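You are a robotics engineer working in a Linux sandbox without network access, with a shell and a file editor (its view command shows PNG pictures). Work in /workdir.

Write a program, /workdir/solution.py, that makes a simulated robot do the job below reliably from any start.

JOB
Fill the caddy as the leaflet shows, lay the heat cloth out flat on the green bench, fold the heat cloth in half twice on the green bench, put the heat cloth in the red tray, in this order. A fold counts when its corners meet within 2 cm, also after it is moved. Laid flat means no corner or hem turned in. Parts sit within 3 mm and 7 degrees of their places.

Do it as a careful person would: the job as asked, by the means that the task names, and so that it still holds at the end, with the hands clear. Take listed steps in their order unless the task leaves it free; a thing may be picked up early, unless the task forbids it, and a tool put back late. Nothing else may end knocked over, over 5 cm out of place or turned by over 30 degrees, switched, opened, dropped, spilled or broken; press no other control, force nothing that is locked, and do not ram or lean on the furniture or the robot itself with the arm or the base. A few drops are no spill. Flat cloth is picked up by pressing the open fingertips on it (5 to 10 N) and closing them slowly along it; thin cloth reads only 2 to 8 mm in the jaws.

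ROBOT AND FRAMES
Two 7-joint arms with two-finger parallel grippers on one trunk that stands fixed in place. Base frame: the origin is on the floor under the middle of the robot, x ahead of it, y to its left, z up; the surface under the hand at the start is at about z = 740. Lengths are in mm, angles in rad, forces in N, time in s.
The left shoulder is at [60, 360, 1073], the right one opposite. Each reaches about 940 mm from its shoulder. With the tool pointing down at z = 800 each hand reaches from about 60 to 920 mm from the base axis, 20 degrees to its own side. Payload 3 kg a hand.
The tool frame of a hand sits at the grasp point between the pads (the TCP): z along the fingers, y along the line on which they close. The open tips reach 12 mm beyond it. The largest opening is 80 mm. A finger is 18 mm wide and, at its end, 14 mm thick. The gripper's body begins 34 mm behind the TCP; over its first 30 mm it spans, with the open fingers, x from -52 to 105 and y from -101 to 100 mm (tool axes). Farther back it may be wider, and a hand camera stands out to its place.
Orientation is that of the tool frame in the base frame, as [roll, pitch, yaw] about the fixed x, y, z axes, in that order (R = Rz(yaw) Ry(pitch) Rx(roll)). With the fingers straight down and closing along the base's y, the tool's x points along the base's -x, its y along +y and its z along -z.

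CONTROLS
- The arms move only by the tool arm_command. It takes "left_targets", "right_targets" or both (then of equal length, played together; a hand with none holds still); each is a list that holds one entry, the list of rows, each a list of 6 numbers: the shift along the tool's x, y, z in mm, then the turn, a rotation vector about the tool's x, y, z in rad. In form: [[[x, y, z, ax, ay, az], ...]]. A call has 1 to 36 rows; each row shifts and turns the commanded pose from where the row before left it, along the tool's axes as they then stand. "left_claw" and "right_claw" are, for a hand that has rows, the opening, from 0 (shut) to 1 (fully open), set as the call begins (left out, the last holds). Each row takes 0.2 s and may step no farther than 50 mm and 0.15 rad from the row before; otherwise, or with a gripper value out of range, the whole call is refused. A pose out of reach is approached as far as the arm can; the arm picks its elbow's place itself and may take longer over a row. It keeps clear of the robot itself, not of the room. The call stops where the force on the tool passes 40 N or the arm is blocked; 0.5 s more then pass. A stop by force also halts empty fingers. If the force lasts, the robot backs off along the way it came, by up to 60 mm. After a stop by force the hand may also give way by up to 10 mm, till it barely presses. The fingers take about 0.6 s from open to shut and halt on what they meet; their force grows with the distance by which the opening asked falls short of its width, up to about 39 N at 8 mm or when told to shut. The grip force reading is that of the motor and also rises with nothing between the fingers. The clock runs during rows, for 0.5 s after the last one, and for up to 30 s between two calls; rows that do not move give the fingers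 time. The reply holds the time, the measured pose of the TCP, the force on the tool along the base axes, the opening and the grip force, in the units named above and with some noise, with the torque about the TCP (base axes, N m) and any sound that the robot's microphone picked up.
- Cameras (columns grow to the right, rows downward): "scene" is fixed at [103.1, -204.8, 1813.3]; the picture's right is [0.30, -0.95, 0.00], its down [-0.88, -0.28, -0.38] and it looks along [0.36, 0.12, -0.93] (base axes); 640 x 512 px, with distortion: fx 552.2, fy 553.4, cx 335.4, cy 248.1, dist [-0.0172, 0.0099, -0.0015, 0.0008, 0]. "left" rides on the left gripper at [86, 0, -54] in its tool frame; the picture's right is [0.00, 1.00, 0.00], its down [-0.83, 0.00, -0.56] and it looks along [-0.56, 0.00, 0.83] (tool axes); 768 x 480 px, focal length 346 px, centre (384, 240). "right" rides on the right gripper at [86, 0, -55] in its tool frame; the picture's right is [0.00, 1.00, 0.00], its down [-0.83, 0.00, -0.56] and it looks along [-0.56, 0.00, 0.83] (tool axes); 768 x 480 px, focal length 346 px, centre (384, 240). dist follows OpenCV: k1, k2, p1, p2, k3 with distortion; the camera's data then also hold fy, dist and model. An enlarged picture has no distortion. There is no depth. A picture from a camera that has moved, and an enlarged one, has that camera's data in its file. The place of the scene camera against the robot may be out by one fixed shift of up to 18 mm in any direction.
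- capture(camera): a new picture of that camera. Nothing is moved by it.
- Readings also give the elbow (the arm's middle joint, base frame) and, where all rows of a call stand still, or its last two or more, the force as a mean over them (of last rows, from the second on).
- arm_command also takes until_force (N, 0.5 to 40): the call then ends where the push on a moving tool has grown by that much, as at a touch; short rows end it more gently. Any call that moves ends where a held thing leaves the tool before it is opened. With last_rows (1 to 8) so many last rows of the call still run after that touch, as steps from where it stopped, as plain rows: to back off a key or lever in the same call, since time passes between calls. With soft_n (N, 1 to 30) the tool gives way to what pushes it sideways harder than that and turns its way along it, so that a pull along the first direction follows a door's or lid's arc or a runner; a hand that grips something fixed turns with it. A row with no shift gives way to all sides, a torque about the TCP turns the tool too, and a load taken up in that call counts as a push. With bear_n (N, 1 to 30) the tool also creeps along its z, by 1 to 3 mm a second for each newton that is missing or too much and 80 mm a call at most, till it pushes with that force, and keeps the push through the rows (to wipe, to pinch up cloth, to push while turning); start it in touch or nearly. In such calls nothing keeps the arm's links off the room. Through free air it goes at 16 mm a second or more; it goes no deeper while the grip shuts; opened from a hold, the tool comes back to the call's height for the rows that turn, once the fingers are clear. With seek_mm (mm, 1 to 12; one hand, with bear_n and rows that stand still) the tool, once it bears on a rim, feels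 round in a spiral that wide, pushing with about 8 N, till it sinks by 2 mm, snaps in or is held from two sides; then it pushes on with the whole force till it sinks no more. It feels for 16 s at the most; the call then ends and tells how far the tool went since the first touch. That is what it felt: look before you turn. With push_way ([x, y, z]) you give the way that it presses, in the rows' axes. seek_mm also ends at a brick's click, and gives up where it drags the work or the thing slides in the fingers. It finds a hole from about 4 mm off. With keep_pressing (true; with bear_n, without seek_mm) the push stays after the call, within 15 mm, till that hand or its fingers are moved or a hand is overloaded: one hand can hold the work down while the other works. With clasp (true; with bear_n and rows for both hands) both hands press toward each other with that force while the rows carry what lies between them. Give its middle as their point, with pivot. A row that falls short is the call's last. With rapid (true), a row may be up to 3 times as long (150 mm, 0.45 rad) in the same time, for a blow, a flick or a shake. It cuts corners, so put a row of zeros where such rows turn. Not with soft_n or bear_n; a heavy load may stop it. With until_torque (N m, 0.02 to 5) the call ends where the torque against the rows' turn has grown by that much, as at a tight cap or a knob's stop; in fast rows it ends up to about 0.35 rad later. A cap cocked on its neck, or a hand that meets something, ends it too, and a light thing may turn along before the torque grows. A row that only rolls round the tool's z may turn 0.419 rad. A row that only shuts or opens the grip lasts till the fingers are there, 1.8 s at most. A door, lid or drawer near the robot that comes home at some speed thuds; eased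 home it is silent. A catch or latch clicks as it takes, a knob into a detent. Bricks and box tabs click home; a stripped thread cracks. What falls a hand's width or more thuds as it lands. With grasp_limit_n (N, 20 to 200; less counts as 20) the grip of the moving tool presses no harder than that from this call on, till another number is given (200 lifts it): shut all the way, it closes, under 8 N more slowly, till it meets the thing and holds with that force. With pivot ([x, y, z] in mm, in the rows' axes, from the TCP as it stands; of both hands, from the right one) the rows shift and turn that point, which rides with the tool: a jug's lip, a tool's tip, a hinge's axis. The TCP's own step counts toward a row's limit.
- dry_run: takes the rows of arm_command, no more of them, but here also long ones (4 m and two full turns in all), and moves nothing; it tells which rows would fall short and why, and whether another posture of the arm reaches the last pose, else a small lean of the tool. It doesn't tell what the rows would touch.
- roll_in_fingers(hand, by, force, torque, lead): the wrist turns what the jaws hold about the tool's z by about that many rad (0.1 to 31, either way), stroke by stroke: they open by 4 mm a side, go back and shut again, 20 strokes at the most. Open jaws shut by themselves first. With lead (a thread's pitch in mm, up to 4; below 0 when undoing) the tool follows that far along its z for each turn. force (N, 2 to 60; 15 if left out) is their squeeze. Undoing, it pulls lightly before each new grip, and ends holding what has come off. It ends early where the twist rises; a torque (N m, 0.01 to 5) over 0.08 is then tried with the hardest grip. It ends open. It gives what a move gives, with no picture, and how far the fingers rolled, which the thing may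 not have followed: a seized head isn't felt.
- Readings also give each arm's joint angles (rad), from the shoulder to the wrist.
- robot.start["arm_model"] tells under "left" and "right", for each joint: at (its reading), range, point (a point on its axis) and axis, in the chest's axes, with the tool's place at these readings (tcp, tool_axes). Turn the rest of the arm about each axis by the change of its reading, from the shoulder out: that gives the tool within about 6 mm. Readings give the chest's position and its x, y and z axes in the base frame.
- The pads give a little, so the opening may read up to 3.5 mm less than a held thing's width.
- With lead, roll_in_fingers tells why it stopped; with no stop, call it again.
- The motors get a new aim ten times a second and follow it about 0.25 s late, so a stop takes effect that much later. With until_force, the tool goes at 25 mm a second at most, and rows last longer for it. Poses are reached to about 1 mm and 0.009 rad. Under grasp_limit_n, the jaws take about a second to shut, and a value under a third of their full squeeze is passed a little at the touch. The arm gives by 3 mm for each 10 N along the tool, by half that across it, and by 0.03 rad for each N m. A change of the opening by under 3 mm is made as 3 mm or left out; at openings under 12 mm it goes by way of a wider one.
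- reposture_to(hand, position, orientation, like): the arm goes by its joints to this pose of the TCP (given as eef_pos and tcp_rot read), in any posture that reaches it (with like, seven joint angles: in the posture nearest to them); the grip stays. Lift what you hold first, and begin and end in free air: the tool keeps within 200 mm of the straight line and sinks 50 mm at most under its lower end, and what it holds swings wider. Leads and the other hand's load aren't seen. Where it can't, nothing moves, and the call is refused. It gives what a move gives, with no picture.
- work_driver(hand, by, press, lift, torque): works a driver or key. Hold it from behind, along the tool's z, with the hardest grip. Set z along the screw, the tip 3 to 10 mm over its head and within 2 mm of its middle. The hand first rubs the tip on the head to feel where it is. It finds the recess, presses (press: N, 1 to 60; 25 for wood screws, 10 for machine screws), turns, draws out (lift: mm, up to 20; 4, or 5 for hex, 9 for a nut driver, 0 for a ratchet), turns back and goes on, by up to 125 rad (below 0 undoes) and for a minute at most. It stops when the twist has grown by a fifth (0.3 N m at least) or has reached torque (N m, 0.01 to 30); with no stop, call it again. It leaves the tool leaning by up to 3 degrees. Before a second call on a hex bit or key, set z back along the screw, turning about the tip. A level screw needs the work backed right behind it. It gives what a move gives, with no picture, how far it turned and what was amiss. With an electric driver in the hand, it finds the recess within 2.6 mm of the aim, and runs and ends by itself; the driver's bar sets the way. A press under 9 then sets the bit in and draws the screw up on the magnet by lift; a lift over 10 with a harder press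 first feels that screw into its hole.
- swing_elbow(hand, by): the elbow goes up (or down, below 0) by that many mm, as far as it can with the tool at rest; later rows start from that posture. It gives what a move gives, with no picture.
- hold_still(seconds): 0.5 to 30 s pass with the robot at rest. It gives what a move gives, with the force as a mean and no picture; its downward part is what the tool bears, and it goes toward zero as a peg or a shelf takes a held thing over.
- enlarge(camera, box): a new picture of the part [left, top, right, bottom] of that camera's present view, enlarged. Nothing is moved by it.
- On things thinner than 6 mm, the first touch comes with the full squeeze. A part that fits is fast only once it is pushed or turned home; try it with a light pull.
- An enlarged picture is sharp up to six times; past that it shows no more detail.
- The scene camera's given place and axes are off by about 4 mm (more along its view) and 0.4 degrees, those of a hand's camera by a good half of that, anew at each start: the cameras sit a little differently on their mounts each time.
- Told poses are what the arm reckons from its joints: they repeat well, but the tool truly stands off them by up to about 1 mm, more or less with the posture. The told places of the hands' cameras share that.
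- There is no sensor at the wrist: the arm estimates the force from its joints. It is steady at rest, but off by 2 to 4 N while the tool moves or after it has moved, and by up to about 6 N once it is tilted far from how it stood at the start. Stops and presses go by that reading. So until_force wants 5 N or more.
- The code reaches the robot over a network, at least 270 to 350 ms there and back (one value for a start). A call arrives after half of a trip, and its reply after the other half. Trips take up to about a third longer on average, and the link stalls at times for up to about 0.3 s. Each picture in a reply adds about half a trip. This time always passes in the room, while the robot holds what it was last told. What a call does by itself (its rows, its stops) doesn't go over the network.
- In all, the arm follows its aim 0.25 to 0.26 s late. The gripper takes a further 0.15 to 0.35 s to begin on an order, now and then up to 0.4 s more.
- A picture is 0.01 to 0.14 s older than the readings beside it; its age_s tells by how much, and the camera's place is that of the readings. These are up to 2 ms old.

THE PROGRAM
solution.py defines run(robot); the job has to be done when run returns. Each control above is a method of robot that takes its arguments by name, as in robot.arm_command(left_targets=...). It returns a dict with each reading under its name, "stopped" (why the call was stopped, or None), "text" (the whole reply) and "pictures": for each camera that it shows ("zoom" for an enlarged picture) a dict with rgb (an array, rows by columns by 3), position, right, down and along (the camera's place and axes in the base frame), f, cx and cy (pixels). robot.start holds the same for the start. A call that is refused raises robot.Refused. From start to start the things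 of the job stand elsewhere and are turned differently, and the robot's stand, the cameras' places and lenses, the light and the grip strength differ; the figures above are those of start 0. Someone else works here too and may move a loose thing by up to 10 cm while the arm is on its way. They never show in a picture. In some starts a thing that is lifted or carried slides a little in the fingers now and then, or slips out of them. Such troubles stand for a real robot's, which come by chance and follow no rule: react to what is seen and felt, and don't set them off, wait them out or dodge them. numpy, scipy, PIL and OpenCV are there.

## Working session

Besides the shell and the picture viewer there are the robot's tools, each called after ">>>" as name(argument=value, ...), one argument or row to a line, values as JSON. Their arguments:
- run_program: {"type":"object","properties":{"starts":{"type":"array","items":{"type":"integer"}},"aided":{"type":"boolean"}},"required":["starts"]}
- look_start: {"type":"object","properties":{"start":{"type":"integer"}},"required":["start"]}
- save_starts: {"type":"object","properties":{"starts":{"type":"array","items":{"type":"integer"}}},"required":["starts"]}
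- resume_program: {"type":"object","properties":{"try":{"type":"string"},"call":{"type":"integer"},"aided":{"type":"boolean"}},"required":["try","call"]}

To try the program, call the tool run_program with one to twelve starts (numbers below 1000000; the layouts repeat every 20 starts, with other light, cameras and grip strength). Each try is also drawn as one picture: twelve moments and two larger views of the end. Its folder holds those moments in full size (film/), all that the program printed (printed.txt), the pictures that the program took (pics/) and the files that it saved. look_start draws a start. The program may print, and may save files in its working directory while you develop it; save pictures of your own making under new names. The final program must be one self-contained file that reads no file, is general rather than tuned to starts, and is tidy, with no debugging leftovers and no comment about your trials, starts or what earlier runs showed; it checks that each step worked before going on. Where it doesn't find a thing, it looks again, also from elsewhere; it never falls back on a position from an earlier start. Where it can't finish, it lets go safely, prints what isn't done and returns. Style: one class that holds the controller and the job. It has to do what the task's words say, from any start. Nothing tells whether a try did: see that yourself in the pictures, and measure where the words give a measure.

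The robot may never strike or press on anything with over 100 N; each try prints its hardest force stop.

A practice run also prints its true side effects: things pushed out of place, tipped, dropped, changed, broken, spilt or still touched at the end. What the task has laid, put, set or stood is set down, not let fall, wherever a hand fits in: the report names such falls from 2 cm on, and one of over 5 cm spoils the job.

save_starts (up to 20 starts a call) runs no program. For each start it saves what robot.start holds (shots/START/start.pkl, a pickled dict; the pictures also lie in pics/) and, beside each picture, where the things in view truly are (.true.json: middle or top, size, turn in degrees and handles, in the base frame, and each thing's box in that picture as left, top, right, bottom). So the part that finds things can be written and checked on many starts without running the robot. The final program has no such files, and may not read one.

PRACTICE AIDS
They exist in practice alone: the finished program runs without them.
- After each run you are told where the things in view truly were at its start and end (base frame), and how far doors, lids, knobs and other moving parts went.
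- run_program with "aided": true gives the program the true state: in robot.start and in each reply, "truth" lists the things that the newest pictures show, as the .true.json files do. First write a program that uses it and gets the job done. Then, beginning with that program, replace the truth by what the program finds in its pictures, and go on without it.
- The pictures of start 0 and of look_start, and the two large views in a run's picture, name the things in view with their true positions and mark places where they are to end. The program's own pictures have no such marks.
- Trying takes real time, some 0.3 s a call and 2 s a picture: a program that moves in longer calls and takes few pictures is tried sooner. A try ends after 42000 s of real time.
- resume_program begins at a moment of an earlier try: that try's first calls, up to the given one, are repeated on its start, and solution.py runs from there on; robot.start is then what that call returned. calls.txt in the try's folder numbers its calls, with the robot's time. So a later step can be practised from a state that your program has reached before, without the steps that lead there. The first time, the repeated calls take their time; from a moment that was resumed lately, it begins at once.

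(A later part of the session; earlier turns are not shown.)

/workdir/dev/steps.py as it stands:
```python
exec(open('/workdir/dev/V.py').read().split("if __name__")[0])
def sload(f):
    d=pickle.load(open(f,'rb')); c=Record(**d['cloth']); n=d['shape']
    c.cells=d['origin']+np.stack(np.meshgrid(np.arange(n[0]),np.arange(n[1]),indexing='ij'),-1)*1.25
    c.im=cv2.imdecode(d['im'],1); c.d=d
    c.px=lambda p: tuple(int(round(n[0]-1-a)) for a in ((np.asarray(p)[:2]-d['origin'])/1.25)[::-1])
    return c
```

```bash
cd /workdir && cat src/35_cloth_plans.py
```

```text
# ---------------------------------------------------------------- planning for the cloth
# A pinch has a place, an opening, and the direction along which it raises a ridge of cloth.

FINGERTIP = np.array([0.0, 0.0, 12.0])
HANG = 1120.0   # height from which the cloth hangs free
INSET = 15.0    # how far from a side of the cloth the fingers take it
STAND = 160.0   # x of the front of the robot's own stand


def hem_pinch(cloth, hold, side):
    """The pinch that takes a hold by its hem ahead (side 1) or back (-1). It is worth more on flat cloth.

    One fingertip stands on the bench, and the other draws the hem up against it.
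    """
    hem = hold.hems[int(side < 0)]
    inward = across(hem) * side
    place = hold.place + hem * (hold.angle < 125) * (INSET + max(90 - hold.angle, 0) / 3)
    edge = (cloth.outline - place) @ np.transpose([hem, inward])
    place = place + inward * (15 + 22 * hold.deep + edge[(np.abs(edge) < (11, 6)).all(1), 1].min(initial=0))
    under = place + grid((-7, -7), (8, 30), 7).reshape(-1, 2) @ [hem, inward]
    heights = np.where(value_at(cloth, cloth.mask, under) > 0.5, value_at(cloth, cloth.heights, under), 25)
    return Record(place=place, along=bearing(hem), opening=39, roll=0.0 if hold.deep else 2.0 * side, kind='corner' if hold.angle < 125 else 'hem',
                  worth=hold.worth * np.interp(np.percentile(heights, 70), (5, 12, 25), (1, 0.7, 0.3)))


def hand_points(pose):
    """Points on the bulky parts of a hand."""
    body = [(x, y, -z) for x in (-27, 27) for y in range(-100, 101, 25) for z in (35, 100)]
    rest = [(x, 0, -z) for x in (-52, 106) for z in (48, 100)] + [(*point, -180) for point in ring(58, 12)[0]]
    return pose[:3] + orientation(pose).apply(body + rest)


def hands_apart(rows):
    """Whether the hands keep clear of each other in each row of their poses."""
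    return all(clearance(one, 80, hand_points(other))[0] > 18 for row in rows for one, other in combinations(row, 2))


def bench_poses(hand, place, yaw, roll, opening, points, liked=0.0):
    """The poses with the fingertips on the bench that are in reach and clear, with their costs.

    The best, with room and near the pitch that is liked, come first.
    """
    poses = np.array([
        pose_with(FINGERTIP, at(place, BENCH + np.abs(np.sin(np.radians([pitch, roll]))) @ (9, opening / 2 + 12)),
                  tool_pose(place, 0, yaw, pitch, roll)) for pitch in (0, -8, 8, -16, 16, -24, 24, 32)])
    poses = poses[np.maximum(strain(hand, poses), strain(hand, raised(poses, 900))) < 0]
    rooms = clearance(poses, opening, points[norm(points[:, :2] - place) < 300], closing=True) if len(poses) else []
    return sorted(((pose, 0.25 * abs(pose[4] - liked) + 0.7 * max(15 - room, 0))
                   for pose, room in zip(poses, rooms) if room > 5), key=lambda each: each[1])


def bench_pose(*arguments):
    """The best of these poses, or None, with its cost."""
    return next(iter(bench_poses(*arguments)), (None, np.inf))


def air_pose(hand, place, height, yaw, wish=(0, 0)):
    """A pose in the air, with its pitch and roll as near to a wish as the arm's reach allows."""
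    leans = sorted(product(range(-40, 41, 10), repeat=2), key=lambda lean: np.hypot(*lean))
    poses = np.array([tool_pose(place, height, yaw, *np.add(wish, lean)) for lean in leans])
    return poses[np.maximum(strain(hand, poses), 0).argmin()]


def room_along(path, opening, points):
    """How near the hand comes to any of the points on its way through the poses."""
    return clearance(np.linspace(path[:-1], path[1:], 8).reshape(-1, 6), opening, points).min()


def laying_path(hand, place, yaw, back, height, points, pitch=0.0):
    """The slanting way on which a hand lays hanging cloth down at a place, or None if it has no room."""
    for end, _ in bench_poses(hand, place, yaw, 0, 40, points, pitch):
        path = np.array([air_pose(hand, place + back * share, 765 + (height - 765) * share, yaw, end[4:])
                         for share in (1, 0.75, 0.5, 0.25)]
                        + [end + np.r_[10 * unit(back), 13, 0, 0, 0], end + (0, 0, 5, 0, 0, 0)])
        if room_along(np.vstack([path, raised(end, 900)]), 36, points) > 10:
            return path
    return None


def facing(station):
    """The poses of hands that face each other at a station: (x, y, height, direction, distance).

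    When they are close together, their wrists lean apart.
    """
    x, y, height, angle, span = station
    lean = (np.interp(span, (170, 260), (-12, 0)), 0)
    return {hand: air_pose(hand, (x, y) - heading(angle + yaw) * span / 2, height, angle + yaw, lean)
            for hand, yaw in OUTWARD.items()}


def station_of(poses):
    left, right = poses['left'], poses['right']
    return np.r_[(left + right)[:3] / 2, wrap(bearing(left - right) - 90), norm((left - right)[:2])]


def swinging_paths(poses, stations):
    """The ways of both hands from their poses through stations. They come to face each other by the first."""
    stations = np.vstack([station_of(poses), stations])
    paths = {hand: [pose] for hand, pose in poses.items()}
    for index, (start, end) in enumerate(zip(stations, stations[1:])):
        count = int(max(norm(end[:3] - start[:3]) / 90, abs(end[3] - start[3]) / 15)) + 1
        for share in np.arange(1, count + 1) / count:
            for hand, pose in facing(start + (end - start) * share).items():
                if index == 0:
                    pose[3:] += (1 - share) * (poses[hand] - facing(start)[hand])[3:]
                paths[hand].append(pose)
    return {hand: np.array(path) for hand, path in paths.items()}


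def lifting_paths(poses, square):
    """The ways on which one or both hands lift the cloth from their pinches, till it hangs over the work square."""
    poses = {hand: raised(pose, max(pose[2], 860)) for hand, pose in poses.items()}
    if len(poses) == 1:
        return {hand: np.array([pose, air_pose(hand, (pose[:2] + square[:2]) / 2, 1100, pose[3]),
                                air_pose(hand, square[:2], 1200, square[2])]) for hand, pose in poses.items()}
    *middle, _, angle, span = station_of(poses)
    span = min(span, max(span - 20, 150))
    return swinging_paths(poses, [(*(middle + square[:2]) / 2, 1050, angle, span), (*square[:2], HANG, square[2], span)])


def pinch_plans(pinches, points):
    """Ways to make one or two pinches, best first: the pose of each hand, its pinch, and a cost."""
    plans = []
    for hands in (['left', 'right'], ['right', 'left']):
        held = dict(zip(hands, pinches))
        if len(held) == 2 and unit(held['left'].place - held['right'].place)[1] < -0.1:
            continue
        options = []
        for hand, pinch in held.items():
            other = held.get(OTHER[hand])
            line = bearing(other.place - pinch.place) if other else pinch.along
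            natural = OUTWARD[hand] + wrap(line - OUTWARD[hand]) + wrap(pinch.along - line)
            options.append([
                [(pose, cost + 0.08 * abs(turn) * bool(other) + 4 * (wrap(line - OUTWARD[hand] + 20) / 90) ** 2)
                 for pose, cost in bench_poses(hand, pinch.place, natural + turn, pinch.roll * (-1 if turn else 1),
                                               pinch.opening, points)] for turn in (0, -180, 180)])
        for leans in product(*options):
            for choice in sorted(product(*leans), key=lambda choice: sum(cost for _, cost in choice)):
                poses, costs = zip(*choice)
                if len(poses) == 1 or clearance(poses[0], 80, hand_points(poses[1]))[0] > 20:
                    plans.append(Record(poses=dict(zip(hands, poses)), pinches=held, cost=sum(costs)))
                    break
    return sorted(plans, key=lambda plan: plan.cost)


def spreading_plans(cloth, holds, square, points):
    """Ways to take the cloth by two holds that seem to be on one hem, or else by one hold, best first."""
    firsts, seconds = ([(hold, hem_pinch(cloth, hold, side)) for hold in holds] for side in (1, -1))
    choices = [(pinch.worth - 1, [pinch]) for _, pinch in firsts + seconds]
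    for (first, one), (second, other) in product(firsts, seconds):
        hem, span = (second.along - first.along) % (2.0 * len(cloth.outline)), norm(second.place - first.place)
        if hem < CLOTH + 50 and norm(other.place - one.place) > 135:
            choices.append((one.worth + other.worth + np.interp(hem / span, (1.3, 1.8), (0.8, 0)) - (first.vain and second.vain)
                            + np.interp(span, (150, 230, 305, 318, 342, 360), (0, 0.2, 0.25, 0.45, 0.45, -0.4)), [one, other]))
    choices.sort(key=lambda choice: -choice[0])
    for first in range(0, len(choices), 8):
        plans = [(plan.cost - 70 * worth, plan) for worth, pinches in choices[first:first + 8]
                 for plan in pinch_plans(pinches, points)[:3]]
        for _, plan in sorted(plans, key=lambda each: each[0])[:6]:
            yield Record(**vars(plan), paths=lifting_paths(plan.poses, square))


def pat(ahead, rise):
    """Stations (ahead, rise) at which shut fingertips come down gently to a rise and stay there a while."""
    return [(ahead, rise + more) for more in (2, 1.1, 0.4, 0, 0, 0)]


def track(place, way, stations):
    """The points, with their heights over the bench, of stations (ahead, rise) from a place on."""
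    return np.array([np.r_[place + way * ahead, rise] for ahead, rise in stations])


def stroking(flaw):
    """The track of shut fingertips that opens what is turned in on top: a light stroke that lingers on its crease."""
    creases = [spot for spot in (-24, -15, -6, 3, 12) if min(flaw.lack, 20) - 30 < spot < flaw.lack - 3]
    pats = [station for spot in creases for station in pat(spot, 1.4) + [(spot, 3.4)]]
    return track(flaw.place, flaw.way, [(-flaw.lack - 30, 3.4)] + pats + [(flaw.lack + 14, 3.4)])


def pressing(flaw):
    """The track of shut fingertips that draws out a tent or a pleat, which would roll under if stroked.

    The ridge of a tent is first pressed inward and down.
    """
    if flaw.lack >= 20:
        return track(flaw.place, flaw.way, [(-20, 12)] + pat(-20, 0.5) + [(min(flaw.lack, 40) - 18, 0.5)])
    ridge, height = min(1.2 * flaw.lack - 18, 0), max(flaw.height, 8)
    return track(flaw.place, flaw.way, [(ridge, height + 6), (ridge - 1, height), (0.3 * ridge - 12, 0.55 * height)]
                 + pat(-17, 0.7) + [(flaw.lack * share - 17, 0.9) for share in (0.25, 0.5, 0.75, 1, 1, 1)])


def rubbing_plans(cloth, spots, way, points):
    """Ways to lead shut fingertips along a track, best first. Where it can, the other hand pins an open cloth."""
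    inside = cloth.cells[grown(cloth.mask, -20)]
    pins = [(inside[norm(inside - spots[0, :2] + turned(way, turn) * distance).argmin()], abs(turn) / 5)
            for turn, distance in product((0, -35, 35), (170, 230)) if cloth.share > 0.7]
    plans = []
    for pin, cost in pins + [(None, 100)]:
        tips = [Record(place=spot, along=bearing(way * side), opening=0, roll=0.0, kind='rub')
                for spot, side in ((spots[-1, :2], -1), (pin, 1)) if spot is not None]
        for plan in pinch_plans(tips, points)[:3]:
            plan.hand, *others = plan.poses
            plan.track = plan.poses[plan.hand] + np.pad(spots - at(spots[-1], 0), ((0, 0), (0, 3)))
            start = plan.poses[plan.hand] = plan.track[0] + (0, 0, 1.2, 0, 0, 0)
            plan.cost += cost
            if clearance(start, 0, points)[0] > 5 and all(
                    clearance(start, 0, hand_points(plan.poses[other]))[0] > 20 for other in others):
                plans.append(plan)
    return sorted(plans, key=lambda plan: plan.cost)


def halving_paths(poses, place):
    """Each hand's way to lift the cloth, lay it at a pose, and press the new crease forward and flat.

    The way down is shallow at first, so that the hems trail, and then drags the layers no more.
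    """
    stations = [(-240, 196), (-240, 171), (-82, 110), (-38, 60), (-7, 20), (0, 7),
                (2, 26), (4, 18), (11, 13), (16, 8), (19, 2), (19, 2), (19, 2), (19, 9)]
    left, right = poses['left'], poses['right']
    middle, turn = (left + right)[:2] / 2, wrap(place[2] + 90 - bearing(left - right), 180)
    return {hand: np.array([pose + (0, 0, 196, 0, 0, 0)] + [
        np.r_[placed((65 + ahead, 0), place) + turned(pose[:2] - middle, turn), pose[2:] + (rise, turn, 0, 0)]
        for ahead, rise in stations]) for hand, pose in poses.items()}


def ridge_pinch(middle, inward):
    """The pinch that raises a ridge square to a hem."""
    return Record(place=middle + inward * INSET, along=bearing(inward), kind='fold', opening=45, roll=0.0)


def halving_plans(middles, room_at, points):
    """Ways to pinch both ends of a middle line of the flat cloth and lay it folded at a place, best first."""
    area = np.vstack([ring(1.0, 40, square=True)[0], (0, 0)]) * (CLOTH / 4 + 45, CLOTH / 2) - (45, 0)
    plans = [plan for ends in (middles[::2], middles[1::2])
             for plan in pinch_plans([ridge_pinch(end, unit(other - end)) for end, other in (ends, ends[::-1])], points)]
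    for plan in sorted(plans, key=lambda plan: plan.cost):
        facing_angle = bearing(plan.poses['left'] - plan.poses['right']) - 90
        angles = facing_angle + np.add.outer((0, -20, 20, -45, 45, -70, 70, 90), (0, 180)).ravel()
        ways = ((place, halving_paths(plan.poses, place)) for place in resting_places(room_at, area, angles, (500, -70)))
        free = ((place, paths) for place, paths in ways if all(
            strain(hand, path).max() < 0 and room_along(path[2:7], 40, points) > 10 for hand, path in paths.items()))
        for place, paths in islice(free, 4):
            turn = wrap(place[2] - facing_angle, 180)
            yield Record(**vars(plan), place=place, paths=paths, turn=turn, below=place[2] - turn)


def drawing_track(edge, descent, run, turn):
    """Stations (x, y, rise, direction, tilt) that draw a hanging cloth up over the bench's edge at a pose.

    After a descent (ahead, rise, tilt) they run across the bench and turn, with the cloth trailing like a cart.
    """
    skew, turns = 55 * np.sign(turn), np.linspace(0, turn, 8)
    arc = (run, 0) - 183 * np.sign(turn) * across(heading(skew + turns) - heading(skew))
    stations = np.array([(ahead, 0, rise, 0, tilt) for ahead, rise, tilt in descent + [(140, 16, 0)]]
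                        + [(*place, 28, angle, 0) for place, angle in zip(arc, turns)]
                        + [(*arc[-1] + heading(turn) * 6, 27, turn, 0)])
    return np.column_stack([placed(stations[:, :2], edge), stations[:, 2:] + (0, edge[2], 0)])


def drawing_tracks(bench, tray, room_at):
    """Tracks over an edge of the bench that end with the cloth pointing at the tray, with their costs.

    Where the robot's stand leaves no room at the front edge, they go over the right one.
    There the hand tilts, so as to reach out under the hand rail.
    """
    front, right = bench.min(0)
    if front - STAND > 100:
        out = -min(60, (front - STAND) / 2)
        descent = [(out, 265, 0), (out, 31, 0), (out + 15, 16, 0), (20, 16, 0)]
        tracks = [(-0.05 * beside - 0.5 * turn - 0.3 * run, drawing_track((front, tray[1] + beside, 0), descent, run, -turn))
                  for beside, turn in ((400, 70), (370, 70), (345, 65), (330, 60), (315, 55), (300, 50)) for run in (325, 295, 265)]
    else:
        descent = [(130, 265, 0), (50, 255, 80), (-58, 240, 80), (-58, 178, 80), (-100, 140, 60), (-80, 80, 38),
                   (-45, 35, 24), (-10, 22, 18), (50, 16, 0)]
        tracks = [(-0.1 * behind - 0.5 * turn - 0.1 * run, drawing_track((tray[0] + behind, right, 90), descent, run, turn))
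                  for behind in (320, 290, 260) for run, turn in ((470, 110), (450, 100), (420, 90), (390, 80))]
    diamond = turned(ring(CLOTH / 4, 16, square=True)[0], 45) - (100, 0)
    return [(cost + max(10 - min(room_at(placed(diamond, pose)).min() for pose in track[-10:, [0, 1, 3]]), 0), track)
            for cost, track in tracks]


def drawing(track, yaw, side, lean):
    """The poses of a hand along a track, and those that then bend the held corner up into a fin.

    The new crease faces a twist to the left of the way, and for the fin the hand turns to that.
    """
    end, angle, twist = track[-1, :2], track[-1, 3], 45 * side * np.sign(yaw)
    leans = Rotation.from_euler('YZY', [(tilt, yaw, (45 - lean) * side) for tilt in track[:, 4]], degrees=True)
    lay = np.array([pose_with(FINGERTIP, at(place, BENCH + rise), tool_pose(place, 0, *angles + (direction, 0, 0)))
                    for (*place, rise, direction, _), angles in zip(track, leans.as_euler('ZYX', degrees=True))])
    bend = np.array([pose_with(FINGERTIP, at(end + heading(angle + twist) * ahead, BENCH + rise),
                               lay[-1] + np.r_[0, 0, 0, twist, -45 * side, 0] * share)
                     for ahead, rise, share in ((4, 17, 0.25), (8, 10.4, 0.5), (8, 9.4, 0.75), (8, 8.4, 1), (5, 7.4, 1))])
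    return Record(lay=lay, bend=bend, twist=twist, place=np.r_[end - heading(angle) * 88, angle])


def quartering_plans(middle, inward, tracks, points):
    """Ways for the right hand to take a halved cloth by the middle of its crease and lead it along a track, best first.

    The hand begins with a lean away from the cloth, and turns by 45 degrees as it rises. So the cloth hangs flat,
    folded again, with all its corners lowest. Drawn over an edge, its layers stay taut and do not shift on each other.
    """
    spot, plans = middle + inward * 17, []
    for lean, side, turns in product((22, 11, 33, 0), (1, -1), (-360, 0, 360)):
        pinch = pose_with(FINGERTIP, at(spot, BENCH + 3.4), tool_pose(spot, 0, bearing(inward * side) + turns, -lean * side))
        lift = pinch + [np.r_[inward * 30, 120, 0, 10 * side, 0], np.r_[inward * 140, 265, 0, 45 * side, 0]]
        if strain('right', np.vstack([pinch, raised(pinch, 900), lift])).max() > 0 or clearance(pinch, 42, points)[0] < 8:
            continue
        for (cost, track), yaw in product(tracks, (-90, 90)):
            way = drawing(track, yaw, side, lean)
            path = np.vstack([lift, way.lay, way.bend])
            slack = -strain('right', np.vstack([pinch, path])).max()
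            cost += abs(way.lay[0, 3] - pinch[3]) / 20 + 2 * abs(lean - 22) - min(slack, 40) / 2 + 20 * side
            if slack > 0:
                plans.append(Record(**vars(way), poses={'right': pinch}, paths={'right': path}, cost=cost,
                                    pinches={'right': Record(place=spot, along=bearing(inward), opening=42)}))
    return (plan for plan in sorted(plans, key=lambda plan: plan.cost)
            if room_along(np.vstack([plan.lay[-12:], plan.bend[1::3]]), 30, points) > 10)


def stowing_path(grip, angle, tray):
    """The way on which a hand draws the folded cloth, whose diagonal has an angle, square into the tray.

    The cloth trails like a cart, and the hand turns with it. It never hangs, so its layers stay together.
    """
    knots = np.repeat(grip[:2] + grid((-240, -240), (241, 241), 20).reshape(-1, 2), 4, 0)
    corners = tray[2] + np.resize([-135, -45, 45, 135], len(knots))
    shares = np.linspace(0, 1, 21)[:, None, None]
    points = (1 - shares) ** 2 * grip[:2] + 2 * shares * (1 - shares) * knots + shares ** 2 * (tray[:2] + heading(corners) * 80)
    steps, turns, skews = np.diff(points, axis=0), [0 * corners], []
    for step in steps:
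        skews.append(wrap(bearing(step.T) - angle - turns[-1]))
        turns.append(turns[-1] + np.degrees(np.sin(np.radians(skews[-1])) * norm(step) / 150))
    rises = np.minimum(3 + norm(points - grip[:2]), 60)
    paths = grip + np.dstack([points - grip[:2], rises, turns, 0 * points])
    costs = (np.abs(wrap(angle + turns[-1] - corners)) + 0.15 * np.abs(skews).max(0) + 0.02 * norm(steps).sum(0)
             + np.maximum(strain('right', paths.reshape(-1, 6)), 0).reshape(rises.shape).max(0))
    path = paths[1:, costs.argmin()]
    return np.vstack([path, path[-1] + np.r_[heading(corners[costs.argmin()]) * 22, -54, 0, 0, 0]])


def stowing_plans(foot, outward, angle, tray):
    """Ways for the right hand to take the folded cloth by a fin, and to draw it into the tray, best first."""
    plans = []
    for turn in range(-450, 451, 180):
        grip = tool_pose(foot, BENCH + 17.5, bearing(outward) + turn)
        start, path = grip + np.r_[outward * 12, -1.5, 0, 0, 0], stowing_path(grip, angle, tray)
        if clearance(start, 36, tray_points(tray))[0] > 2:
            plans.append(Record(poses={'right': start}, paths={'right': path}, grip=grip,
                                pinches={'right': Record(place=foot, along=bearing(outward) + 90, opening=36)},
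                                cost=strain('right', path).max() + 0.3 * np.abs(path[:, 3] - 45).max()))
    return sorted(plans, key=lambda plan: plan.cost)[:2]


def resting_places(room_at, area, angles, wish):
    """Poses near a wish at which the points of an area have room, best first; early angles are liked better."""
    centres = grid((310, -330), (800, 200), 20).reshape(-1, 2)
    found = []
    for rank, angle in enumerate(angles):
        room = room_at(centres[:, None] + turned(area, angle)).min(1)
        costs = 0.1 * norm(centres - wish) + 2 * rank + np.interp(room, (-200, 15, 35, 70), (700, 40, 8, 0))
        found += [(cost, np.append(centre, angle)) for cost, centre in zip(costs, centres)]
    return [pose for _, pose in sorted(found, key=lambda each: each[0])[:250]]


def work_square(room_at, points):
    """The pose at which the spread cloth has most room while both hands reach its corners."""
    centres = grid((330, -330), (800, 200), 10).reshape(-1, 2)
    area = np.vstack([ring(1.0, 56, square=True)[0], grid((-1, -1), (1.1, 1.1), 0.4).reshape(-1, 2)]) * CLOTH / 2
    spots = {hand: np.array([(-1, y), (1, y)]) * (CLOTH / 2 - INSET) for hand, y in (('left', 1), ('right', -1))}
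    found = []
    for angle in range(-30, 31, 5):
        room = room_at(centres[:, None] + turned(area, angle)).min(1)
        cost = 0.2 * abs(angle) + np.interp(room, (-200, 15, 35, 70), (700, 25, 5, 0))
        for hand, corners in spots.items():
            level = norm(centres[:, None] + turned(corners, angle) - SHOULDERS[hand][:2])
            cost += 0.15 * np.maximum(level.max(1) - 680, 0) + 0.15 * np.maximum(350 - level.min(1), 0)
        found += [(cost[index], np.append(centres[index], angle)) for index in np.argsort(cost)[:40]]

    def full_cost(candidate):
        cost, pose = candidate
        return cost + sum(min(bench_pose(hand, place, OUTWARD[hand] + pose[2], 0, 40, points)[1], 40)
                          for hand, corners in spots.items() for place in placed(corners, pose))

    return min(sorted(found, key=lambda candidate: candidate[0])[:200], key=full_cost)[1]
```

```bash
cd /workdir && cat dev/hooks.py dev/run_all.py; cat dev/CC.py dev/S2.sh
```

```text
# ---- dev hooks (not in the final file)
import os, pickle, time, traceback
np.set_printoptions(precision=2, suppress=True, linewidth=200)
def _note(self, *a):
    with open('log.txt', 'a') as f: f.write(f"[{self.readings['t']:.0f}] " + ' '.join(str(np.round(x, 2) if isinstance(x, (float, np.floating)) else x) for x in a).replace('array', '').replace('np.float64', '') + '\n')
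Job.note = _note
def _trace(name, show=lambda s, r, a: ''):
    f = getattr(Job, name)
    def g(self, *a, **k):
        r = f(self, *a, **k); t = show(self, r, a)
        if t is not None: self.note(name, t)
        return r
    setattr(Job, name, g)
def _odd(s, r, a):
    extra = [l for l in s.readings['text'].split('\n') if not l.startswith(('t:', 'left_', 'right_', 'stops so far', 'chest', 'left joints', 'right joints'))]
    if r is False and 'as much as was asked' not in str(extra): return (extra, [(h, s.pose(h).round(), np.atleast_2d(a[0][h])[-1].round()) for h in a[0]])
_trace('move', _odd)
_trace('can_follow', lambda s, r, a: None if r else 'no')
_trace('reset_posture')
_look = Job.look
def _keep(self, hand, *a, **k):
    v = _look(self, hand, *a, **k); self.nv = getattr(self, 'nv', 0) + 1
    os.makedirs('views', exist_ok=True)
    pickle.dump(dict(png=cv2.imencode('.png', v.rgb.astype(np.uint8))[1], hand=hand, told=v.told, focal=v.focal, centre=v.centre, cast=v.cast, err=self.cameras[hand].error,
                     pose=self.pose(hand), poses={h: self.pose(h) for h in SHOULDERS}, width=self.width(hand), t=self.readings['t'], truth=getattr(self.robot, 'last_truth', None),
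                     known={k: getattr(self, k, None) for k in ('caddy', 'leaflet', 'bench', 'tray')}), open(f'views/{self.nv:03d}.pkl', 'wb'))
    return v
Job.look = _keep
class Spy:
    def __init__(s, robot): s.r = robot; s.last_truth = None; s.Refused = robot.Refused; s.start = robot.start
    def __getattr__(s, n):
        f = getattr(s.r, n)
        def g(**k):
            r = f(**k)
            if n in ('capture', 'enlarge') and r.get('truth') is not None: s.last_truth = r['truth']
            return r
        return g
def ortho(cloth):
    pts = at(cloth.cells, BENCH + np.where(cloth.mask, cv2.GaussianBlur(cloth.heights, (0, 0), 2), 1.5))
    v = cloth.views[-1]; im = sample(v, v.rgb, pts); free = sample(v, v.free, pts) > 0.99
    for v in cloth.views[:-1]:
        im[~free] = sample(v, v.rgb, pts)[~free]; free |= sample(v, v.free, pts) > 0.99
    im = im * 170 / np.percentile(im[cloth.mask].max(-1), 80)
    return np.ascontiguousarray(np.clip(im, 0, 255).astype(np.uint8)[::-1, ::-1])
def _show(self, cloth, plan, tag=''):
    os.makedirs('steps', exist_ok=True); self.ns = getattr(self, 'ns', 0) + 1
    im = ortho(cloth); n = im.shape[0]
    px = lambda p: tuple(int(round(n - 1 - a)) for a in ((np.asarray(p)[:2] - cloth.cells[0, 0]) / 1.25)[::-1])
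    truth = [t for t in (getattr(self.robot, 'last_truth', None) or []) if 'own_corners' in t]
    pickle.dump(dict(cloth={k: v for k, v in vars(cloth).items() if k not in ('views', 'cells')}, origin=cloth.cells[0, 0], shape=cloth.cells.shape, im=cv2.imencode('.jpg', im, [1, 95])[1], truth=truth and truth[0],
                     plan=plan, view=self.nv, t=self.readings['t'], known={k: getattr(self, k, None) for k in ('caddy', 'leaflet', 'bench', 'tray', 'square')}), open(f'steps/{self.ns:02d}.pkl', 'wb'))
    for t in truth:
        for i, c in enumerate(t['own_corners']): cv2.circle(im, px(c), 3, (0, 255, 255), -1); cv2.putText(im, str(i), px(np.array(c[:2]) + (4, -4)), 0, 0.6, (0, 255, 255), 2)
    for hand, p in (plan.pinches.items() if plan else []):
        d = across(heading(p.along)) * p.opening / 2
        cv2.line(im, px(p.place - d), px(p.place + d), (255, 0, 255) if hand == 'left' else (255, 255, 0), 2)
    if hasattr(plan, 'track'):
        cv2.arrowedLine(im, px(plan.track[0]), px(plan.track[-1]), (255, 0, 255) if plan.hand == 'left' else (255, 255, 0), 2)
        for h, p in plan.pinches.items(): cv2.circle(im, px(p.place), 6, (255, 0, 255) if h == 'left' else (255, 255, 0), 1)
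    cv2.putText(im, f"{self.ns} t{self.readings['t']:.0f} {cloth.share:.2f} {tag}", (4, 20), 0, 0.7, (255, 255, 255), 2)
    cv2.imwrite(f'steps/{self.ns:02d}.png', im[..., ::-1])
    self.note('STEP', self.ns, truth and np.round(truth[0]['own_corners']).tolist(), plan and {h: (p.round(), round(plan.pinches[h].opening)) for h, p in plan.poses.items()})
Job.show = _show
def save_state(job): pickle.dump({k: v for k, v in vars(job).items() if k not in ('robot', 'readings')}, open('state.pkl', 'wb'))
def restore(robot, src):
    job = Job(Spy(robot)); n = os.getcwd().split('start')[-1]
    vars(job).update(pickle.load(open(f'/workdir/runs/{src}_start{n}/state.pkl', 'rb'))); job.nv = job.ns = 0; job.parking['right'][1] = max(job.tray[1] - 60, -480)
    return job
def guarded(job, f):
    try: f(job)
    except Unfinished as e: job.note('UNFINISHED', e)
    except Exception: job.note(traceback.format_exc()); print('CRASH')
    job.note('end')
def corners_now(job):
    job.robot.capture(camera='left')
    t = [t for t in job.robot.last_truth if 'own_corners' in t]
    return np.array(t[0]['own_corners']) if t else None
_trace('grip', lambda s, r, a: (s.readings['stopped'], [(h, s.pose(h)[:3], s.force(h), s.width(h)) for h in a[0]]) if s.readings['stopped'] else None)
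def _truth(self):
    t = [t for t in (self.robot.capture(camera='scene').get('truth') or []) if 'own_corners' in t] if self.robot.start.get('truth') else []
    if not t: return None
    c = np.array(t[0]['own_corners']); d = sorted(round(float(norm(a - b))) for a, b in combinations(c, 2))
    if d[-1] < 120 or d[1] < 60: return (c - c[0] * (1, 1, 0) - (0, 0, 741)).astype(int).tolist() if d[-1] < 120 else '', d[-1:] if d[-1] < 120 else d[:2]
    return c.astype(int).tolist(), d
Job.truth = _truth
def _c4(self):
    t = [t for t in (self.robot.capture(camera='scene').get('truth') or []) if 'own_corners' in t] if self.robot.start.get('truth') else []
    return np.array(t[0]['own_corners']) if t else None
def _mark(self, name, direction, plan=None):
    X = _c4(self); self.qplan = plan; self.draws = 0
    if X is not None: setattr(self, name, set(np.argsort(X[:, :2] @ heading(direction))[2:].tolist())); return getattr(self, name)
Job.mark = _mark
def _stack(self, aside):
    plan = self.qplan; X = _c4(self); self.draws = getattr(self, 'draws', 0) + 1
    if X is None: return
    I, B, A = self.inner, self.lower, {0, 1, 2, 3}
    try: order = [list(s)[0] for s in ((A - I) & B, I & B, I - B, A - I - B)]
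    except IndexError: order = [0, 1, 2, 3]
    h, = plan.poses; X = X[order]; self.D = max(norm(a - b) for a, b in combinations(X, 2)); z = X[:, 2] - 741; X = X - X[1]
    a, tw = plan.place[2], plan.twist; self.D2 = max(norm((a - b)[:2]) for a, b in combinations(X, 2))
    self.note('stack', aside, round(tw), (-X[:, :2] @ heading(a + tw)).round().astype(int), (-X[:, :2] @ heading(a - tw)).round().astype(int), z.astype(int), round(self.D), round(self.D2), self.width(h))
Job.stack = _stack
def _elbow(s, r, a):
    low = [(h, np.round(s.readings[h + '_elbow']), s.pose(h).round()) for h in a[0] if s.readings.get(h + '_elbow', [0, 0, 1e4])[2] < 1150]
    if low and s.readings['t'] > getattr(s, 'te', 0): s.te = s.readings['t'] + 30; return 'ELBOW', low
_trace('move', _elbow)
def _report(self, cloth, length, crease):
    corners, tips, _ = find_corners(cloth); sides = np.sort(side_lengths(corners))
    self.note('FOLDED', length, is_oblong(cloth, length), sides.round(), [height_near(cloth, t - w * 14, 14, 85) for t, w in loose_corners(cloth, crease)], self.truth()); self.show(cloth, None, f'{sides.round()}')
Job.report = _report
def _extra(self, cloth, length, crease):
    _report(self, cloth, length, crease)
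    if length > 200 or not EXTRA or not 0.2 < cloth.share < 0.36: return
    for tip, way in loose_corners(cloth, crease)[:1]:
        hand = self.viewer(cloth.centre); first = self.nv + 1
        for d in (0 * way, across(way), -across(way), way):
            off = d * 280; along = off @ heading(LOOKING[hand])
            try: self.look_from(tip + off, 1150, 34 + 0.5 * np.degrees(np.arctan(along / 380)), LOOKING[hand], at(tip, BENCH), 60, hand)
            except Unfinished: pass
            if (tip + off)[1] < -350: break
        self.note('extra', first, self.nv, tip.round(), round(bearing(way)))
EXTRA = True
Job.report = _extra

LIMIT = 2000
_see = Job.see_cloth
def _limited(self, place):
    if self.readings['t'] > LIMIT + getattr(self, 'grace', 0): raise Unfinished('dev time limit')
    return _see(self, place)
Job.see_cloth = _limited
_fs = Job.fold_and_stow
def _graced(self, cloth):
    self.grace = 500; r = _fs(self, cloth); self.grace = 0; return r
Job.fold_and_stow = _graced
def body(job):
    try:
        job.fill_caddy(); save_state(job); job.note('CADDY DONE')
        job.tidy_cloth(); job.note('ALL DONE')
    finally: job.clear_hands()
def run(robot): guarded(Job(Spy(robot)), body)
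exec(open('/workdir/dev/V.py').read().split("if __name__")[0]); import re
def corner_views(runs, kind='165'):
    for r in runs:
        for d in sorted(glob.glob(f'/workdir/runs/{r}_start*')):
            cur=None
            for l in open(d+'/log.txt'):
                if 'FOLDED' in l: cur=l.split()[2]
                m=re.search(r'ragged (\d+) \[([^]]*)\] (-?\d+) (\S+)',l)
                if m and cur.startswith(kind):
                    v=vload(d.split('/')[-1],int(m[1])); t=[t for t in (v.d['truth'] or []) if 'own_corners' in t]
                    yield d.split('/')[-1], v, np.array(m[2].split(),float), heading(float(m[3])), float(m[4]), np.array(t[0]['own_corners']) if t else None
if __name__=='__main__':
    ims=[]
    for n,v,p,w,rg,X in corner_views(sys.argv[1:]):
        g=grid((-50,-35),(20,35),0.2); pts=p+g[...,:1]*w+g[...,1:]*across(w)
        im=sample(v,v.rgb,at(pts,BENCH+4)); im=im*170/np.percentile(im.max(-1),80); im=np.ascontiguousarray(np.clip(im,0,255).astype(np.uint8))
        D=0
        if X is not None:
            D=max(norm(a-b) for a,b in combinations(X,2))
            for c in X: q=((c[:2]-p)@np.transpose([w,across(w)])+(50,35))/0.2; cv2.circle(im,(int(q[1]),int(q[0])),2,(0,255,255),-1)
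        ims.append(caption(im[::-1,::-1],f"{n[:3]}:{n.split('start')[1]} D{D:.0f} r{rg:.0f} z{X[:,2].max()-741 if X is not None else 0:.0f}",0.6))
    sheet(ims,int(os.environ.get('C',5)),int(os.environ.get('W',300)))
#!/bin/bash
# S2.sh RUN : one compact line per start
for d in /workdir/runs/$1_start*; do python - $d <<'P'
import sys,re
L=open(sys.argv[1]+'/log.txt').read().split('\n'); o=[]
for l in L:
    m=re.match(r'\[(\d+)\] (\S+) ?(.*)',l)
    if not m: continue
    t,k,r=m.groups()
    if k=='CADDY': o.append(f'C{t}')
    elif k=='ATTEMPT': o.append(f'|{t}:')
    elif k=='kinds': o.append('h'+''.join(x[0] for x in re.findall(r"'(corner|hem)'",r)))
    elif k=='rubbed': o.append('r')
    elif k=='cloth' and ')' in r:
        s=float(re.findall(r'([\d.]+)\)\)$',r)[0]) if re.findall(r'([\d.]+)\)\)$',r) else 0
        if 0.6<s<0.9 or (s<=0.6 and not(0.49<s<0.56 or 0.24<s<0.29)): o.append(f'{s:.1f}'[1:])
    elif k=='FOLDED': o.append(('H' if r.startswith('330') else 'Q')+('+' if 'True' in r else '-')+(re.findall(r'(\d+)\]\)$',r) or ['?'])[0])
    elif k=='move' and 'passed its limit' in r: o.append('!'+re.search(r'at (\d+) N',r)[1]+'N')
    elif k=='move' and 'ELBOW' not in r: o.append('!slip' if 'left the tool' in r else '!stop')
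    elif k=='ALL': o.append(f'DONE{t}')
    elif k=='UNFINISHED': o.append('UNF '+r)
    elif k=='Traceback': o.append('CRASH')
print(sys.argv[1].split('start')[-1],' '.join(o))
P
done
```

```bash
cd /workdir && cp -r src bak/src_154 && dev/S2.sh 152; cat dev/FL2.py; python dev/FL2.py 152 | cut -c1-900
```

```text
300 C291 |366: .4 hch hcc H+6 Q+12 r Q+12 Q+10 DONE881
301 C295 |371: .4 hch hcc r H+6 Q+8 r Q+9 Q+7 DONE930
302 !slip C331 |412: hhc .4 .4 hhh hcc r r r r r r r r hcc r r r r hcc hcc r r !stop r r H+13 !slip Q+22 r Q+21 Q+20 DONE2095
303 !slip C385 |463: .3 hch .8 hcc r r H+9 !slip Q+23 r Q+24 Q+31 DONE1079
304 !slip UNF the block part could not be put in the caddy
305 C265 |340: .4 hch hcc r r r r r r r r r !52N r hhc r .8 r .8 hhc .9 r .9 hch .8 r .8 .8 r .8 r .8 hch .8 r .9 .9 hch hcc !slip r r r r UNF dev time limit
306 C285 |361: .4 hch r r r r r r hcc r r H+8 !slip !slip Q+5 Q+7 DONE1281
307 C273 |349: hcc hcc r r r r hcc r hcc r r r r H+13 hcc |1402: hch .4 hch !slip .6 hcc !slip r r H+13 !slip Q+19 r Q+19 Q+17 DONE2109
308 !slip C356 |430: .3 hcc hcc r r hcc r r hcc r !stop r r r r r r r r hcc r r r r r H-21 hhc !slip |1837: hcc r r UNF dev time limit
309 C286 |363: .3 hcc !slip r r r r r hcc r hcc r r r r H+13 !slip Q-24 hh |1356: hcc !slip .4 hch .4 .4 .4 hcc r r r hcc r r r r UNF dev time limit
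310 C282 |360: .3 hch .9 hcc r r r hcc r r r r H+8 !slip !slip .2 Q-18 .2 hc |1243: .4 hch .6 .6 hch r r r r r hch r r r r !stop r r UNF dev time limit
313 C288 |362: .4 hcc r r r r hcc r r r r r r r hcc r r r r r r H+13 !slip Q+16 r Q+17 Q+18 DONE1833
exec(open('/workdir/dev/steps.py').read()); import re
for r in sys.argv[1:]:
  for d in sorted(glob.glob(f'/workdir/runs/{r}_start*')):
    o=[]; L=open(d+'/log.txt').read()
    for f in sorted(glob.glob(d+'/steps/*.pkl')):
        c=sload(f); p=c.d['plan']; n=int(f[-6:-4])
        if hasattr(p,'below'): break
        X=np.array(c.d['truth']['own_corners']); S=side_lengths(X[:,:2])
        st=''
        if c.share>0.85:
            F=find_flaws(c); w=max(F,key=lambda f:f.lack) if F else None; cs=find_corners(c)[0]
            st=(('c' if norm(cs-w.place).min()<w.lack+12 else 'h')+f'{w.lack:.0f}'+('T' if w.tent else '')) if w else '-'
        else: st=f'{c.share:.1f}'[1:]
        seg=L[L.index(f'STEP {n} '):].split('STEP')[1]; lay=re.search(r'lay (-?1) (\d+)',seg)
        a='FLAT' if p is None else ('p' if p.track[0,2]-p.track[-1,2]>3 else 's') if hasattr(p,'track') else ('F' if lay and int(lay[2])%12==5 else 'L' if lay else 'X')+''.join(q.kind[0] for q in p.pinches.values())
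        o.append(st+(':'+a if len(a)==1 else ' ['+a+']'))
        if p is None: break
    print(d[-3:],' '.join(o))
300 .4 [Lch] c39T [Lcc] - [FLAT]
301 .4 [Lch] c45 [Lcc] c13T:p - [FLAT]
302 .3 [Lhc] .4 [Lhh] .5 [Lcc] c24T:p h24:s h18:s h13:s h13:s h13:s h13:p h10:s - [Fcc] c9:s c7:s c2:s c2:s c0 [Fcc] - [Fcc] h12:s h12:s h12:s h13:s c2 [FLAT]
303 .3 [Lch] .8 [Lcc] c13T:p c1:s - [FLAT]
304 
305 .4 [Lch] c247 [Lcc] c18T:p c18T:p c18T:p c17T:p c16:s c16:s c16:p c16:p c16:p c16:p c16 [Fhc] h31:s .8:s .8 [Lhc] c53T:p c227 [Lch] .8:p .8:p .8:p .8 [Lch] .8:s c409T [Lch] c77 [Lcc] c22T:p c19T:p c22:p c22:p
306 .4 [Lch] h15T:s h18T:s h16T:p h13:s h11:p h10T:p h11 [Lcc] c13T:p c3T:p - [FLAT]
307 .3 [Lcc] h24 [Lcc] h27T:p h26T:s h35T:s h38T:s h37T [Xcc] h36T:s h30T [Fcc] h43:s h29:s h33T:s h0:s - [FLAT]
308 .3 [Lcc] h31 [Lcc] c11T:p c10:s c10 [Fcc] c11:s c11:s c3 [Fcc] h19:s h16T:s h12:s h16:s h14:p h16:s h28:p h27T:s h28T:s h25 [Fcc] h41T:s c7:s c7:s c6:s c6:s c5 [FLAT]
309 .3 [Lcc] h12:s h16:s h16T:s h16T:s h16:p h13 [Lcc] c12T:p - [Fcc] c8:s c3:s c0:s c0:s c0 [FLAT]
310 .3 [Lch] c68T [Lcc] c13T:p c6T:p c12:p c12 [Fcc] c8:s c8:s c7:s c4:s c4 [FLAT]
313 .4 [Lcc] h18T:p h15T:p h13T:p h17:s c16T [Lcc] h24:p h21T:s h26T:p h25T:s h25T:s h21T:s h19:s h20T [Fcc] c8:s c7:s c6:s c6:s h0:s h2:s c0 [FLAT]
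```

```bash
cd /workdir && python dev/CC.py 152; cat dev/V.py
```

```text
import sys,glob,pickle,time,os
sys.path.insert(0,'/workdir/dev')
for _f in sorted(glob.glob('/workdir/src/[123]*.py')): exec(open(_f).read())
np.set_printoptions(precision=2,suppress=True,linewidth=200)
def rundir(r): return sorted(glob.glob(f'/workdir/runs/{r}'))[-1] if glob.glob(f'/workdir/runs/{r}') else sorted(glob.glob(f'/workdir/runs/{r}*'))[-1]
def vload(r,n):
    d=pickle.load(open(f'{rundir(r)}/views/{n:03d}.pkl','rb')); p,A=d['told']
    v=make_view(dict(rgb=cv2.imdecode(d['png'],1),position=p,right=A[:,0],down=A[:,1],along=A[:,2],f=d['focal'],cx=d['centre'][0]+.5,cy=d['centre'][1]+.5),(d['pose'][:3],orientation(d['pose'])),d['width'])
    v.cast=d['cast']; mount(v,d['err']); v.d=d; v.n=n; return v
def nviews(r): return len(glob.glob(f'{rundir(r)}/views/*.pkl'))
def sheet(ims,cols,W,name='/workdir/v/m.png'):
    ims=[cv2.resize(np.clip(i,0,255).astype(np.uint8),(W,int(i.shape[0]*W/i.shape[1])),interpolation=cv2.INTER_AREA) for i in ims]; H=max(i.shape[0] for i in ims)
    M=np.zeros((H*((len(ims)+cols-1)//cols),W*cols,3),np.uint8)
    for k,i in enumerate(ims): M[k//cols*H:k//cols*H+i.shape[0],k%cols*W:(k%cols+1)*W]=i if i.ndim==3 else i[...,None]
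    cv2.imwrite(name,M[:,:,::-1])
def dots(im,px,col=(255,255,0),r=1):
    for p in np.reshape(px,(-1,2)): cv2.circle(im,(int(round(p[0])),int(round(p[1]))),r,col,-1)
    return im
def caption(im,t,s=0.9):
    im=np.ascontiguousarray(np.clip(im,0,255).astype(np.uint8)); cv2.putText(im,str(t),(5,int(28*s)),0,s,(255,255,0),2); return im
if __name__=='__main__':
    r=sys.argv[1]; ns=eval(f'list(range(1,{nviews(r)}+1))[{sys.argv[2]}]') if ':' in sys.argv[2] else [int(a) for a in sys.argv[2:]]
    V=[vload(r,n) for n in ns]; sheet([caption(v.rgb,f"{v.n} t{v.d['t']:.0f}") for v in V],int(os.environ.get('C',3)),int(os.environ.get('W',480)))
```

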